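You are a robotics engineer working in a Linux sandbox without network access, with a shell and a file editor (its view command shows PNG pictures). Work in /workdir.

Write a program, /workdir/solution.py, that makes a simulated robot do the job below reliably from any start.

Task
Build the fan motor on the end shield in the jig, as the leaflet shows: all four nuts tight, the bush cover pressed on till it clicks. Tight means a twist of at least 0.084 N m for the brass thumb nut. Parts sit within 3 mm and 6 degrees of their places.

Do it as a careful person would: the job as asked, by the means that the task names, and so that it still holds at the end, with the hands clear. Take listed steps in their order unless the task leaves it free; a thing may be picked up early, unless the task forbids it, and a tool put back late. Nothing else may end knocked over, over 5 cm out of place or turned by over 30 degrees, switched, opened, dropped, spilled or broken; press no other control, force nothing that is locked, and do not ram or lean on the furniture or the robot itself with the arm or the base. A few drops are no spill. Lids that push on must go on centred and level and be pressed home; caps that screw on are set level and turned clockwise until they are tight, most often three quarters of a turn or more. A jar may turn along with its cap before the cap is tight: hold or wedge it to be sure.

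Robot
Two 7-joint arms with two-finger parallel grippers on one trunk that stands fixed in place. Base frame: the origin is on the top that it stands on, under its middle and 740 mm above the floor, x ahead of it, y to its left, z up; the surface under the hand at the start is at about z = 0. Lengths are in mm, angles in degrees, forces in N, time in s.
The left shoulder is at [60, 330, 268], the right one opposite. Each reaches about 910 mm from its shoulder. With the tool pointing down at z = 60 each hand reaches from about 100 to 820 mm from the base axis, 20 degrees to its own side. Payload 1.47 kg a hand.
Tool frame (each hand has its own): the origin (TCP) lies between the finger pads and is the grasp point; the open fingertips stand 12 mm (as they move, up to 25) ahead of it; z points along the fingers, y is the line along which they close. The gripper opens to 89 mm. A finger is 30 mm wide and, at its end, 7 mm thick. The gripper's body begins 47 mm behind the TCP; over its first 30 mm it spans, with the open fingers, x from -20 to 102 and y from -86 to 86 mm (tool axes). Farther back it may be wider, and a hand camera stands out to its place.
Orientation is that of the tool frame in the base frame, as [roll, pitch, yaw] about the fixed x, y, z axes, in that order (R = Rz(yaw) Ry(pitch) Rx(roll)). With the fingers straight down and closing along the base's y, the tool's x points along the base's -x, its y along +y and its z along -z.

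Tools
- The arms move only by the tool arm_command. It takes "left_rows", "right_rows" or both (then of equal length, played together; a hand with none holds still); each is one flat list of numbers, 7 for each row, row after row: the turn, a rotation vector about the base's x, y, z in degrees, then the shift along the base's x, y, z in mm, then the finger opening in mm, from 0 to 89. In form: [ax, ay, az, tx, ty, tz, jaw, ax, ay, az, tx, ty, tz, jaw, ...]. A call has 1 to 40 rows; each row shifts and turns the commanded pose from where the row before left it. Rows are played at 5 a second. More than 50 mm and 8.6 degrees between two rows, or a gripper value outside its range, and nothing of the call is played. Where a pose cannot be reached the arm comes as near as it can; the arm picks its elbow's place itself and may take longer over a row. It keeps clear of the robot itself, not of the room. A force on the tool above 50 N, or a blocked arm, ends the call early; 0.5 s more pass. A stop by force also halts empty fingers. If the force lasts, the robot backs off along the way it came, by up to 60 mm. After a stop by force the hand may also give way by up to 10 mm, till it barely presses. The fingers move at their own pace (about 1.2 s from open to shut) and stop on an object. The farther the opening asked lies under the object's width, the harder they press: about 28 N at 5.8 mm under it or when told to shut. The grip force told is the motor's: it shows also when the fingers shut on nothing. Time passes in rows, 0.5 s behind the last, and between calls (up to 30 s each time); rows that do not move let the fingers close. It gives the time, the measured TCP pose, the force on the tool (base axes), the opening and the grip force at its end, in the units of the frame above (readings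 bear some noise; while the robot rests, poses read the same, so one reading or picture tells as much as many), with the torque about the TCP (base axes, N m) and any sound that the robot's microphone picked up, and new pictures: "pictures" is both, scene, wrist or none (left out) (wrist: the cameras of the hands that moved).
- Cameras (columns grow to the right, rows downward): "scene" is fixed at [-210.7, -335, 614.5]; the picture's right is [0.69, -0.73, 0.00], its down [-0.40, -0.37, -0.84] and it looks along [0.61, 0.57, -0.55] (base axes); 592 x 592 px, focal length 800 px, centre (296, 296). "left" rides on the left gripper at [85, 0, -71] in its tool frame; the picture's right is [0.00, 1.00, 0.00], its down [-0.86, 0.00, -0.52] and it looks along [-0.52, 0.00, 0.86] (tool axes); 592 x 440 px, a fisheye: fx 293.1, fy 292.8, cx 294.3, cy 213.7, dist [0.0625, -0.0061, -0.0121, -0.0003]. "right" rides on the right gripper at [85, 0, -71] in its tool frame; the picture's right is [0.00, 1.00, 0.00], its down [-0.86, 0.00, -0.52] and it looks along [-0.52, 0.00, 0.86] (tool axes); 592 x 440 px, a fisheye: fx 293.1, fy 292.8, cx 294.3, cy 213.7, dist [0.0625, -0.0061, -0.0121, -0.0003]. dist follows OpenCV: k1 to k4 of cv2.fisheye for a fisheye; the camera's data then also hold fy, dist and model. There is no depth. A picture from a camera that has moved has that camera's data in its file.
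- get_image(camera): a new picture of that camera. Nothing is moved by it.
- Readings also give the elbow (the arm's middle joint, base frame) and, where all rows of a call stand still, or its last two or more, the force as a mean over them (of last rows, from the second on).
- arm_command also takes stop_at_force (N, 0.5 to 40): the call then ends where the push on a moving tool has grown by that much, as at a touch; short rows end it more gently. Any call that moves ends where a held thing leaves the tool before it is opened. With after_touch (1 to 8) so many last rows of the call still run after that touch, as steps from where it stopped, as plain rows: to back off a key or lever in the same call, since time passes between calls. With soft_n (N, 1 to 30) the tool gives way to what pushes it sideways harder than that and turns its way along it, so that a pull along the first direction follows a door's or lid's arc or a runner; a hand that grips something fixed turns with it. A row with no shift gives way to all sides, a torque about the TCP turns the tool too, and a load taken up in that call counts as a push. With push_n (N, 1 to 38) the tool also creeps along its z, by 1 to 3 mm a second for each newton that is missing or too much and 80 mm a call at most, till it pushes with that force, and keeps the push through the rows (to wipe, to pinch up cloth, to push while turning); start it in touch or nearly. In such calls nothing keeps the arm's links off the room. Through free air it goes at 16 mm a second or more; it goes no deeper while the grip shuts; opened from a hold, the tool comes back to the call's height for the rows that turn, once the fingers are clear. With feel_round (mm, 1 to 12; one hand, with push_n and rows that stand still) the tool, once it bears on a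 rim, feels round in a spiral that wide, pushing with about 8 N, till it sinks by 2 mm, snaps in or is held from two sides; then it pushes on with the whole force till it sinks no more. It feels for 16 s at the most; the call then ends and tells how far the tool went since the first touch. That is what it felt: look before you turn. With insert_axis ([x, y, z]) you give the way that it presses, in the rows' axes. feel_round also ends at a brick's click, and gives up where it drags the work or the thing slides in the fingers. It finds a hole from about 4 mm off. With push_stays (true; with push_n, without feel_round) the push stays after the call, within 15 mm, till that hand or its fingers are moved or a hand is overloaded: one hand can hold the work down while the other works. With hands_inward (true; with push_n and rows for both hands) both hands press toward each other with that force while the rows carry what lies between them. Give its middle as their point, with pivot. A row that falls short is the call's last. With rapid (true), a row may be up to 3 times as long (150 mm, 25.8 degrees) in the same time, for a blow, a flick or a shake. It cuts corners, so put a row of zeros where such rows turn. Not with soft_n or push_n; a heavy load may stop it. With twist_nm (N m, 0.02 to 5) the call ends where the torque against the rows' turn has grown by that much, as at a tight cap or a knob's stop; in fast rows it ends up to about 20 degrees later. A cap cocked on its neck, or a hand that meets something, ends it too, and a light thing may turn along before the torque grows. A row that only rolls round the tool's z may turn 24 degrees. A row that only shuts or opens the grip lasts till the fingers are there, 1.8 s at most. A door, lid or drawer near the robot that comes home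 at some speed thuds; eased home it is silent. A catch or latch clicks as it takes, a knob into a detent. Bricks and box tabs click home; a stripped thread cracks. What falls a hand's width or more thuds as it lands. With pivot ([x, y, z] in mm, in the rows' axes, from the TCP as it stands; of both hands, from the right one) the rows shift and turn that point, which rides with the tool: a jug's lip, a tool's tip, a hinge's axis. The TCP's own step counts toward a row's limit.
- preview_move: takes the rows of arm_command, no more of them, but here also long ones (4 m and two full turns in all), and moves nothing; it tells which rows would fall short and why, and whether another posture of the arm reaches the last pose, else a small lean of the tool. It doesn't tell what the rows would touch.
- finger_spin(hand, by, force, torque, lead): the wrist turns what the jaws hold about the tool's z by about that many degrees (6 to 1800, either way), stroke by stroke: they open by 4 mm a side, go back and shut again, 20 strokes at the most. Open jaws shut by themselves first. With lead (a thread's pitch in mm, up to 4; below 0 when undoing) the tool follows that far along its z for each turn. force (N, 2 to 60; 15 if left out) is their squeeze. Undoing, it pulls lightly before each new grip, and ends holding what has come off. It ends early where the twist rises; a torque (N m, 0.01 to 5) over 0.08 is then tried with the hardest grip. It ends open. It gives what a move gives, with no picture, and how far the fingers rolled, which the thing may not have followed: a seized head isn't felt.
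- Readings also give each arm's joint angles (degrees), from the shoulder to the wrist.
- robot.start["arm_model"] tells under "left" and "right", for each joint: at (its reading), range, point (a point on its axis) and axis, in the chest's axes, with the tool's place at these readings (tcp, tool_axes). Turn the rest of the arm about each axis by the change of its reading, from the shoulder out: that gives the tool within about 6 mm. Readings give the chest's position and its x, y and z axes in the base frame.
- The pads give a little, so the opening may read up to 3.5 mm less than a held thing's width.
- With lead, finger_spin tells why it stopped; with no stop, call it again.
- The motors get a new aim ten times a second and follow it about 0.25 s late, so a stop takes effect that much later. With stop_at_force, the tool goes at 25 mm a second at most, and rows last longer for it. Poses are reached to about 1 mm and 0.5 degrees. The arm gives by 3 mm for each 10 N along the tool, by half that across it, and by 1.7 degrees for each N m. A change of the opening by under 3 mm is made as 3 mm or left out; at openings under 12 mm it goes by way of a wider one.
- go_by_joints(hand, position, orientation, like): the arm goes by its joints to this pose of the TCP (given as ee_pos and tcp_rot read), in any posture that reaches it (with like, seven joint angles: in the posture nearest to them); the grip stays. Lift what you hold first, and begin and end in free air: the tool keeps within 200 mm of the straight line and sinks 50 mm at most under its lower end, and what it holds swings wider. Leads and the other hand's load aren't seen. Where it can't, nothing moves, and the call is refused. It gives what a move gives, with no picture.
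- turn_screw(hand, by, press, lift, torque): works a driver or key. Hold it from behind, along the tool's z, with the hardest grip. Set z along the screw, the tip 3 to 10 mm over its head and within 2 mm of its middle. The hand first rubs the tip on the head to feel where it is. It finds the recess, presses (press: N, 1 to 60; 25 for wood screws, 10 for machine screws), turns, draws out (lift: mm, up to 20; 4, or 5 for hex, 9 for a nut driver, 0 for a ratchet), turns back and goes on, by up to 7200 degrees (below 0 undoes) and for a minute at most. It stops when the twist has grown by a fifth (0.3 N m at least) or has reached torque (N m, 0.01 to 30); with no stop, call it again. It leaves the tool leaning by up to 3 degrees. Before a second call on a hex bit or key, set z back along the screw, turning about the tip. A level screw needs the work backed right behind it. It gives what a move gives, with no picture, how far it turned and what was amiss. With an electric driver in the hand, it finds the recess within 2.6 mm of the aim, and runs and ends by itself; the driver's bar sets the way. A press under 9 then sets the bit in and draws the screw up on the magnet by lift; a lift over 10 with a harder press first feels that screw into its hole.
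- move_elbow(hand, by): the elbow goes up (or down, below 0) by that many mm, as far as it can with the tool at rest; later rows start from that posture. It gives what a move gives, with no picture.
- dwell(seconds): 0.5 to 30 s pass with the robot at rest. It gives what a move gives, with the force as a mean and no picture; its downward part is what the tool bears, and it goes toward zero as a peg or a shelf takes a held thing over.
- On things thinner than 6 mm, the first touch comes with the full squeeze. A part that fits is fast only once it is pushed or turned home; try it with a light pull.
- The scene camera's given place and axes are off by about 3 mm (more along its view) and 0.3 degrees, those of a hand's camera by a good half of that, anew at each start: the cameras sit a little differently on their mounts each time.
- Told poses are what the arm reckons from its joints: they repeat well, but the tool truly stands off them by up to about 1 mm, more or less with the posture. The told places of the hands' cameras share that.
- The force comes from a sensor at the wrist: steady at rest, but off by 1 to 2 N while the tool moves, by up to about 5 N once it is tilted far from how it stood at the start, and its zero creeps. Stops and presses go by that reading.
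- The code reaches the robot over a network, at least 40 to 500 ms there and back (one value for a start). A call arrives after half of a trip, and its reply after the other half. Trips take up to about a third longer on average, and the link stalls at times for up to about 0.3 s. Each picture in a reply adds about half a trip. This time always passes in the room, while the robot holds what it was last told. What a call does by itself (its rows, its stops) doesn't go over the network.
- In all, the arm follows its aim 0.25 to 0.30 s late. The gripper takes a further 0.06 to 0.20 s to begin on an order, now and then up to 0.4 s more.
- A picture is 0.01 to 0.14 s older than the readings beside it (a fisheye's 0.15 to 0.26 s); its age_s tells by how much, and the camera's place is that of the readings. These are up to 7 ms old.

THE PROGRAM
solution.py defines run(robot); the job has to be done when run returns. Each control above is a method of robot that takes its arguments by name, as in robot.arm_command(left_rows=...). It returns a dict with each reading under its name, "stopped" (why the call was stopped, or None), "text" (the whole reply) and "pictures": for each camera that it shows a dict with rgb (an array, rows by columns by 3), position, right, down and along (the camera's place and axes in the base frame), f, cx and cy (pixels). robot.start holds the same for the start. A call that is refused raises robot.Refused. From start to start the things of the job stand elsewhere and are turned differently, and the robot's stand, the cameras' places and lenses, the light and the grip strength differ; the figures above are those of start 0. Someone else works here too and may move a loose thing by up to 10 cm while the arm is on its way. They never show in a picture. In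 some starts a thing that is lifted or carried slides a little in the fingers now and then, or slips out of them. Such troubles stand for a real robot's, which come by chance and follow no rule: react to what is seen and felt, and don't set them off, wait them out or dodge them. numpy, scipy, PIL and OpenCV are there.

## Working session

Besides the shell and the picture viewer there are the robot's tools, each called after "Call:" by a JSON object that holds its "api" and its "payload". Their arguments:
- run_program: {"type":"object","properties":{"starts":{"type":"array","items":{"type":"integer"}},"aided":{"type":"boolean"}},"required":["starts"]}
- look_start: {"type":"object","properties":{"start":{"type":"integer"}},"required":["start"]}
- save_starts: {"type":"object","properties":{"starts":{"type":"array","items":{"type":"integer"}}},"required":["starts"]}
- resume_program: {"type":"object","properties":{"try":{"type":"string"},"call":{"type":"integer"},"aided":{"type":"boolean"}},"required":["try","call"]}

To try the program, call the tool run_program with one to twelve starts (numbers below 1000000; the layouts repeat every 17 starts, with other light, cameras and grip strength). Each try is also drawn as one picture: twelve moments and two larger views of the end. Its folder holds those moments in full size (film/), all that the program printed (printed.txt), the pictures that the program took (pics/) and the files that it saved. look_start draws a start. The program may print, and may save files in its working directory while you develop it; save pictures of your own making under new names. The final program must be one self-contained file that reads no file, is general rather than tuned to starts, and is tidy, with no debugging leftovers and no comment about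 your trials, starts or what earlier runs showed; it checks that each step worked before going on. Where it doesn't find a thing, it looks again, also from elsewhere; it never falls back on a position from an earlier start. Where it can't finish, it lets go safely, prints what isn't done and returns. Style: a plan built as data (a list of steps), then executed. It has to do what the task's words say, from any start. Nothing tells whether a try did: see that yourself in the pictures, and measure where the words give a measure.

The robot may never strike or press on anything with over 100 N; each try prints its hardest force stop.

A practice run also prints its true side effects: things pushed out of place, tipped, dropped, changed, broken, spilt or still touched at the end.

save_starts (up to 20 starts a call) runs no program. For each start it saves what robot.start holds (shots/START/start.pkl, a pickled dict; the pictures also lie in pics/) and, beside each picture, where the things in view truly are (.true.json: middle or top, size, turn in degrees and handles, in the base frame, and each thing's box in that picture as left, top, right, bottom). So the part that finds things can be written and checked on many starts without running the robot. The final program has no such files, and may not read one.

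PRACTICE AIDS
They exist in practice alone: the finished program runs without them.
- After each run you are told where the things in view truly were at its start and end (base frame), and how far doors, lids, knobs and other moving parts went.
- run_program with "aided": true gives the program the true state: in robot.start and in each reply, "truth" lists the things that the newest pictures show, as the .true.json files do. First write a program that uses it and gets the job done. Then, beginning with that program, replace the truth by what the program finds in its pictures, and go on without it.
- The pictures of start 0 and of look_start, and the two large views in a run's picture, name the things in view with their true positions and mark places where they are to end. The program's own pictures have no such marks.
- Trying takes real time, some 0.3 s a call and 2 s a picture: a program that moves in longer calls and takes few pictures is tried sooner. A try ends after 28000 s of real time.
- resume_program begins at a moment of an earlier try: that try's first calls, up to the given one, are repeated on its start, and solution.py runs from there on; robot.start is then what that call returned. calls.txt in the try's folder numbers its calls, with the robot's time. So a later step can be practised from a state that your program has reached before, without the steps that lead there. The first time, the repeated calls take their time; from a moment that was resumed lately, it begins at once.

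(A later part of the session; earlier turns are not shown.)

Call:
{"api": "run_program", "payload": {"starts": [0,3,5,10,12,14], "aided": true}}

```text
start 0: the program crashed; ended at 1476 s after 849 calls; force stops 0; side effects: none; picture: runs/048_start0/film.png
truly, at the start (base frame, mm): bronze bush middle [481.0, 313.0, 7.0], turned 42.0 degrees; felt oil ring middle [420.0, 539.0, 23.0], turned -90.0 degrees; bronze bush middle [218.0, 439.0, 7.0], turned -13.0 degrees; felt oil ring middle [420.0, 484.0, 23.0], turned -90.0 degrees; wound stator middle [295.0, 611.0, 21.0], turned -144.0 degrees; cage rotor middle [201.0, 354.0, 50.0], turned -20.0 degrees; blue spacer middle [472.0, 206.0, 6.0], turned 69.0 degrees; red fibre washer middle [420.0, 429.0, 22.0], turned -90.0 degrees; front end shield middle [356.0, 47.0, 13.0], turned 53.0 degrees; white shaft collar middle [365.0, 139.0, 8.0], turned 116.0 degrees; box capacitor middle [362.0, 429.0, 16.0], turned -116.0 degrees; brass thumb nut middle [435.0, -57.0, 7.0], turned 103.0 degrees; brass thumb nut middle [231.0, -35.0, 7.0], turned 96.0 degrees; brass thumb nut middle [286.0, 140.0, 7.0], turned 2.0 degrees; brass thumb nut middle [83.0, 137.0, 7.0], turned -33.0 degrees; black bush cover middle [174.0, 169.0, 8.0], turned -139.0 degrees
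truly, at the end (base frame, mm): bronze bush middle [301.0, 264.0, 31.0], turned -4.0 degrees; felt oil ring middle [421.0, 318.0, 3.0], turned -106.0 degrees; bronze bush middle [218.0, 439.0, 7.0], turned -13.0 degrees; felt oil ring middle [301.0, 264.0, 32.0], turned 165.0 degrees; wound stator middle [295.0, 611.0, 21.0], turned -144.0 degrees; cage rotor middle [201.0, 354.0, 50.0], turned -20.0 degrees; blue spacer middle [472.0, 206.0, 6.0], turned 69.0 degrees; red fibre washer middle [511.0, 590.0, 2.0], turned -13.0 degrees; front end shield middle [356.0, 47.0, 13.0], turned 53.0 degrees; white shaft collar middle [365.0, 139.0, 8.0], turned 116.0 degrees; box capacitor middle [362.0, 429.0, 16.0], turned -116.0 degrees; brass thumb nut middle [435.0, -57.0, 7.0], turned 103.0 degrees; brass thumb nut middle [231.0, -35.0, 7.0], turned 96.0 degrees; brass thumb nut middle [255.0, 322.0, 29.0], turned -58.0 degrees; brass thumb nut middle [83.0, 137.0, 7.0], turned -33.0 degrees; black bush cover middle [174.0, 169.0, 8.0], turned -139.0 degrees
bar washer jig[119. 247.  10.] tilt 0 => HELD tilt 0 off [ 0. -0.  0.] 1
bar felt ring jig[123. 143.  11.] tilt 0 => HELD tilt 0 off [ 1. -0.  0.] FITTED jig[120. 275.  23.] tilt 0 jig[ 1. -0. 32.] tilt 0 0
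plate felt ring jig[68. 30. 23.] tilt 0 jig[ 1. -0. 32.] tilt 0 => HELD tilt 0 off [1. 0. 1.] 0
plate nut jig[-45.  58.  29.] tilt 0 => FAILED the nut is not to be seen 1
Traceback (most recent call last):
  File "solution.py", line 1875, in run
    raise SystemError('end of probe')
SystemError: end of probe

start 3: the program crashed; ended at 1640 s after 1186 calls; force stops 0; side effects: none; picture: runs/048_start3/film.png
truly, at the start (base frame, mm): bronze bush middle [418.0, 159.0, 7.0], turned -42.0 degrees; felt oil ring middle [370.0, 489.0, 23.0], turned -97.0 degrees; bronze bush middle [175.0, 231.0, 7.0], turned -97.0 degrees; felt oil ring middle [370.0, 434.0, 23.0], turned -90.0 degrees; wound stator middle [462.0, 530.0, 21.0], turned 55.0 degrees; cage rotor middle [310.0, 473.0, 50.0], turned 69.0 degrees; blue spacer middle [416.0, 230.0, 6.0], turned -9.0 degrees; red fibre washer middle [370.0, 379.0, 22.0], turned -90.0 degrees; front end shield middle [238.0, 379.0, 13.0], turned -115.0 degrees; white shaft collar middle [259.0, 80.0, 8.0], turned 109.0 degrees; box capacitor middle [253.0, 33.0, 16.0], turned 31.0 degrees; brass thumb nut middle [393.0, 318.0, 7.0], turned -94.0 degrees; brass thumb nut middle [303.0, 86.0, 7.0], turned -172.0 degrees; brass thumb nut middle [102.0, 183.0, 7.0], turned -143.0 degrees; brass thumb nut middle [387.0, 67.0, 7.0], turned -97.0 degrees; black bush cover middle [396.0, -84.0, 8.0], turned 48.0 degrees
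truly, at the end (base frame, mm): bronze bush middle [418.0, 159.0, 7.0], turned -42.0 degrees; felt oil ring middle [370.0, 489.0, 23.0], turned -97.0 degrees; bronze bush middle [251.0, 214.0, 31.0], turned 79.0 degrees; felt oil ring middle [251.0, 214.0, 32.0], turned -93.0 degrees; wound stator middle [462.0, 530.0, 21.0], turned 55.0 degrees; cage rotor middle [310.0, 473.0, 50.0], turned 69.0 degrees; blue spacer middle [416.0, 230.0, 6.0], turned -9.0 degrees; red fibre washer middle [370.0, 377.0, 24.0], turned -91.0 degrees; front end shield middle [238.0, 379.0, 13.0], turned -115.0 degrees; white shaft collar middle [259.0, 80.0, 8.0], turned 109.0 degrees; box capacitor middle [317.0, 23.0, 16.0], turned -50.0 degrees; brass thumb nut middle [393.0, 318.0, 7.0], turned -94.0 degrees; brass thumb nut middle [364.0, 231.0, 9.0], turned -140.0 degrees; brass thumb nut middle [102.0, 183.0, 7.0], turned -143.0 degrees; brass thumb nut middle [387.0, 67.0, 7.0], turned -97.0 degrees; black bush cover middle [396.0, -84.0, 8.0], turned 48.0 degrees
bar felt ring jig[118. 186.  11.] tilt 0 => HELD tilt 0 off [-1. -0.  0.] FITTED jig[119. 275.  23.] tilt 0 jig[ 1. -0. 32.] tilt 0 0
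bar washer ? => FAILED the washer is not to be seen 0
plate capacitor jig[ 38. -65.  36.] tilt 0 => HELD tilt 0 off [1. 0. 0.] 0
plate nut jig[29. 52. 29.] tilt 0 => HELD tilt 0 off [-0. -0.  0.] 0
Traceback (most recent call last):
  File "solution.py", line 1875, in run
    raise SystemError('end of probe')
SystemError: end of probe

start 5: the program crashed; ended at 1235 s after 888 calls; force stops 0; side effects: none; picture: runs/048_start5/film.png
truly, at the start (base frame, mm): bronze bush middle [197.0, 215.0, 7.0], turned 33.0 degrees; felt oil ring middle [607.0, 297.0, 23.0], turned -135.0 degrees; bronze bush middle [627.0, 440.0, 7.0], turned -36.0 degrees; felt oil ring middle [568.0, 258.0, 23.0], turned -135.0 degrees; wound stator middle [255.0, 329.0, 21.0], turned 17.0 degrees; cage rotor middle [480.0, 141.0, 50.0], turned -92.0 degrees; blue spacer middle [552.0, 489.0, 6.0], turned 67.0 degrees; red fibre washer middle [530.0, 219.0, 22.0], turned -135.0 degrees; front end shield middle [172.0, 68.0, 13.0], turned 59.0 degrees; white shaft collar middle [366.0, 79.0, 8.0], turned 50.0 degrees; box capacitor middle [300.0, -7.0, 16.0], turned -82.0 degrees; brass thumb nut middle [386.0, 269.0, 7.0], turned 110.0 degrees; brass thumb nut middle [120.0, 31.0, 7.0], turned -150.0 degrees; brass thumb nut middle [143.0, -90.0, 7.0], turned 62.0 degrees; brass thumb nut middle [271.0, -64.0, 7.0], turned -167.0 degrees; black bush cover middle [379.0, 20.0, 8.0], turned -9.0 degrees
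truly, at the end (base frame, mm): bronze bush middle [328.0, 186.0, 31.0], turned 31.0 degrees; felt oil ring middle [608.0, 297.0, 23.0], turned -136.0 degrees; bronze bush middle [627.0, 440.0, 7.0], turned -36.0 degrees; felt oil ring middle [328.0, 186.0, 32.0], turned 120.0 degrees; wound stator middle [255.0, 329.0, 21.0], turned 17.0 degrees; cage rotor middle [480.0, 141.0, 50.0], turned -92.0 degrees; blue spacer middle [552.0, 489.0, 6.0], turned 67.0 degrees; red fibre washer middle [421.0, 333.0, 2.0], turned -147.0 degrees; front end shield middle [172.0, 68.0, 13.0], turned 59.0 degrees; white shaft collar middle [366.0, 79.0, 8.0], turned 50.0 degrees; box capacitor middle [292.0, 54.0, 16.0], turned -50.0 degrees; brass thumb nut middle [415.0, 268.0, 9.0], turned 5.0 degrees; brass thumb nut middle [120.0, 31.0, 7.0], turned -150.0 degrees; brass thumb nut middle [143.0, -90.0, 7.0], turned 62.0 degrees; brass thumb nut middle [271.0, -64.0, 7.0], turned -167.0 degrees; black bush cover middle [379.0, 20.0, 8.0], turned -9.0 degrees
bar felt ring jig[124. 147.  19.] tilt 42 => HELD tilt 0 off [ 0.  0. -0.] FITTED jig[119. 276.  23.] tilt 0 jig[-0.  0. 32.] tilt 0 0
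bar washer jig[115. 250.  10.] tilt 0 => HELD tilt 0 off [0. 0. 0.] 0
plate nut jig[ 1. 55. 29.] tilt 0 => HELD tilt 0 off [-0.  1. -0.] 0
plate capacitor jig[ 50. -50.  36.] tilt 0 => HELD tilt 0 off [0. 1. 0.] 0
Traceback (most recent call last):
  File "solution.py", line 1875, in run
    raise SystemError('end of probe')
SystemError: end of probe

start 10: the program crashed; ended at 868 s after 616 calls; force stops 0; side effects: none; picture: runs/048_start10/film.png
truly, at the start (base frame, mm): bronze bush middle [258.0, 213.0, 7.0], turned 141.0 degrees; felt oil ring middle [370.0, 389.0, 23.0], turned -90.0 degrees; bronze bush middle [425.0, 495.0, 7.0], turned 166.0 degrees; felt oil ring middle [370.0, 334.0, 23.0], turned -90.0 degrees; wound stator middle [302.0, 289.0, 21.0], turned 6.0 degrees; cage rotor middle [406.0, 71.0, 15.0], turned -88.0 degrees; blue spacer middle [156.0, 164.0, 6.0], turned 138.0 degrees; red fibre washer middle [370.0, 279.0, 22.0], turned -90.0 degrees; front end shield middle [194.0, -53.0, 13.0], turned -34.0 degrees; white shaft collar middle [112.0, 151.0, 8.0], turned -64.0 degrees; box capacitor middle [271.0, -23.0, 16.0], turned 17.0 degrees; brass thumb nut middle [314.0, -41.0, 7.0], turned -113.0 degrees; brass thumb nut middle [67.0, 105.0, 7.0], turned -117.0 degrees; brass thumb nut middle [357.0, 120.0, 7.0], turned -170.0 degrees; brass thumb nut middle [433.0, -17.0, 7.0], turned 124.0 degrees; black bush cover middle [384.0, -170.0, 8.0], turned -140.0 degrees
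truly, at the end (base frame, mm): bronze bush middle [251.0, 114.0, 31.0], turned 139.0 degrees; felt oil ring middle [370.0, 389.0, 23.0], turned -90.0 degrees; bronze bush middle [425.0, 495.0, 7.0], turned 166.0 degrees; felt oil ring middle [250.0, 114.0, 32.0], turned -166.0 degrees; wound stator middle [302.0, 289.0, 21.0], turned 6.0 degrees; cage rotor middle [406.0, 71.0, 15.0], turned -88.0 degrees; blue spacer middle [156.0, 164.0, 6.0], turned 138.0 degrees; red fibre washer middle [456.0, 267.0, 11.0], turned -180.0 degrees; front end shield middle [194.0, -53.0, 13.0], turned -34.0 degrees; white shaft collar middle [112.0, 151.0, 8.0], turned -64.0 degrees; box capacitor middle [255.0, -128.0, 16.0], turned 46.0 degrees; brass thumb nut middle [314.0, -41.0, 7.0], turned -113.0 degrees; brass thumb nut middle [67.0, 105.0, 7.0], turned -117.0 degrees; brass thumb nut middle [357.0, 120.0, 7.0], turned -170.0 degrees; brass thumb nut middle [433.0, -17.0, 7.0], turned 124.0 degrees; black bush cover middle [384.0, -170.0, 8.0], turned -140.0 degrees
bar felt ring jig[119. 186.  11.] tilt 0 => HELD tilt 0 off [ 2.  0. -0.] FITTED jig[120. 274.  23.] tilt 0 jig[ 0. -1. 32.] tilt 0 1
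bar washer ? => FAILED the washer is out of reach 0
plate washer ? => FAILED the washer is out of reach 0
plate capacitor jig[-38. -62.  36.] tilt 0 => HELD tilt 0 off [1. 1. 0.] 0
Traceback (most recent call last):
  File "solution.py", line 1875, in run
    raise SystemError('end of probe')
SystemError: end of probe

start 12: the program crashed; ended at 1114 s after 620 calls; force stops 0; side effects: none; picture: runs/048_start12/film.png
truly, at the start (base frame, mm): bronze bush middle [190.0, 250.0, 7.0], turned 83.0 degrees; felt oil ring middle [420.0, 339.0, 23.0], turned -90.0 degrees; bronze bush middle [369.0, 177.0, 7.0], turned 144.0 degrees; felt oil ring middle [420.0, 284.0, 23.0], turned -90.0 degrees; wound stator middle [194.0, 388.0, 21.0], turned 149.0 degrees; cage rotor middle [436.0, 63.0, 50.0], turned -82.0 degrees; blue spacer middle [310.0, 409.0, 6.0], turned -161.0 degrees; red fibre washer middle [420.0, 229.0, 22.0], turned -90.0 degrees; front end shield middle [185.0, 79.0, 13.0], turned -63.0 degrees; white shaft collar middle [458.0, -114.0, 8.0], turned 62.0 degrees; box capacitor middle [266.0, 234.0, 16.0], turned 142.0 degrees; brass thumb nut middle [293.0, -55.0, 7.0], turned 27.0 degrees; brass thumb nut middle [416.0, 129.0, 7.0], turned -5.0 degrees; brass thumb nut middle [485.0, -45.0, 7.0], turned -40.0 degrees; brass thumb nut middle [387.0, -201.0, 7.0], turned -165.0 degrees; black bush cover middle [251.0, -114.0, 8.0], turned 92.0 degrees
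truly, at the end (base frame, mm): bronze bush middle [190.0, 250.0, 7.0], turned 83.0 degrees; felt oil ring middle [420.0, 339.0, 23.0], turned -90.0 degrees; bronze bush middle [299.0, 63.0, 31.0], turned 82.0 degrees; felt oil ring middle [299.0, 64.0, 32.0], turned -23.0 degrees; wound stator middle [194.0, 388.0, 21.0], turned 149.0 degrees; cage rotor middle [436.0, 63.0, 50.0], turned -82.0 degrees; blue spacer middle [310.0, 409.0, 6.0], turned -161.0 degrees; red fibre washer middle [623.0, 265.0, 2.0], turned -100.0 degrees; front end shield middle [185.0, 79.0, 13.0], turned -63.0 degrees; white shaft collar middle [458.0, -114.0, 8.0], turned 62.0 degrees; box capacitor middle [541.0, 313.0, 16.0], turned 178.0 degrees; brass thumb nut middle [293.0, -55.0, 7.0], turned 27.0 degrees; brass thumb nut middle [416.0, 129.0, 7.0], turned -5.0 degrees; brass thumb nut middle [485.0, -45.0, 7.0], turned -40.0 degrees; brass thumb nut middle [387.0, -201.0, 7.0], turned -165.0 degrees; black bush cover middle [160.0, -17.0, 8.0], turned 67.0 degrees
bar washer jig[123. 184.  10.] tilt 0 => HELD tilt 0 off [1. 0. 1.] 1
bar felt ring jig[123. 192.  11.] tilt 0 => HELD tilt 0 off [ 1. -0.  0.] FITTED jig[120. 275.  23.] tilt 0 jig[-0.  0. 32.] tilt 0 0
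plate cover jig[-8. 63. 28.] tilt 0 => HELD tilt 0 off [ 0. -1. -0.] 0
plate capacitor jig[-14.  63.  28.] tilt 90 => HELD tilt 0 off [1. 1. 0.] 0
Traceback (most recent call last):
  File "solution.py", line 1875, in run
    raise SystemError('end of probe')
SystemError: end of probe

start 14: the program crashed; ended at 666 s after 481 calls; force stops 1, the hardest at 50 N; side effects: none; picture: runs/048_start14/film.png
truly, at the start (base frame, mm): bronze bush middle [364.0, 326.0, 7.0], turned -151.0 degrees; felt oil ring middle [607.0, 297.0, 23.0], turned -135.0 degrees; bronze bush middle [419.0, 100.0, 7.0], turned 74.0 degrees; felt oil ring middle [568.0, 258.0, 23.0], turned -135.0 degrees; wound stator middle [211.0, 104.0, 21.0], turned -100.0 degrees; cage rotor middle [471.0, 419.0, 50.0], turned 71.0 degrees; blue spacer middle [419.0, 287.0, 6.0], turned 16.0 degrees; red fibre washer middle [530.0, 219.0, 22.0], turned -135.0 degrees; front end shield middle [164.0, -39.0, 13.0], turned 64.0 degrees; white shaft collar middle [311.0, 67.0, 8.0], turned 118.0 degrees; box capacitor middle [224.0, -138.0, 16.0], turned -79.0 degrees; brass thumb nut middle [206.0, 197.0, 7.0], turned 99.0 degrees; brass thumb nut middle [266.0, 355.0, 7.0], turned 101.0 degrees; brass thumb nut middle [304.0, -53.0, 7.0], turned -43.0 degrees; brass thumb nut middle [75.0, -26.0, 7.0], turned 88.0 degrees; black bush cover middle [130.0, 64.0, 8.0], turned 107.0 degrees
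truly, at the end (base frame, mm): bronze bush middle [364.0, 326.0, 7.0], turned -151.0 degrees; felt oil ring middle [419.0, 367.0, 3.0], turned 37.0 degrees; bronze bush middle [328.0, 186.0, 31.0], turned 44.0 degrees; felt oil ring middle [329.0, 185.0, 32.0], turned 120.0 degrees; wound stator middle [211.0, 104.0, 21.0], turned -100.0 degrees; cage rotor middle [471.0, 419.0, 50.0], turned 71.0 degrees; blue spacer middle [419.0, 287.0, 6.0], turned 16.0 degrees; red fibre washer middle [563.0, 208.0, 2.0], turned 163.0 degrees; front end shield middle [164.0, -39.0, 13.0], turned 64.0 degrees; white shaft collar middle [311.0, 67.0, 8.0], turned 118.0 degrees; box capacitor middle [224.0, -138.0, 16.0], turned -79.0 degrees; brass thumb nut middle [206.0, 197.0, 7.0], turned 99.0 degrees; brass thumb nut middle [266.0, 355.0, 7.0], turned 101.0 degrees; brass thumb nut middle [304.0, -53.0, 7.0], turned -43.0 degrees; brass thumb nut middle [75.0, -26.0, 7.0], turned 88.0 degrees; black bush cover middle [130.0, 64.0, 8.0], turned 107.0 degrees
bar washer jig[119. 186.  10.] tilt 0 => FAILED gave up 3
bar felt ring jig[122. 191.  11.] tilt 0 => HELD tilt 0 off [ 1.  0. -0.] FITTED jig[118. 276.  23.] tilt 0 jig[ 2.  0. 32.] tilt 0 0
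plate washer ? => FAILED the washer is out of reach 0
plate felt ring jig[-15.  52.  28.] tilt 22 jig[ 2.  0. 32.] tilt 0 => HELD tilt 0 off [1. 0. 0.] 0
Traceback (most recent call last):
  File "solution.py", line 1875, in run
    raise SystemError('end of probe')
SystemError: end of probe
```

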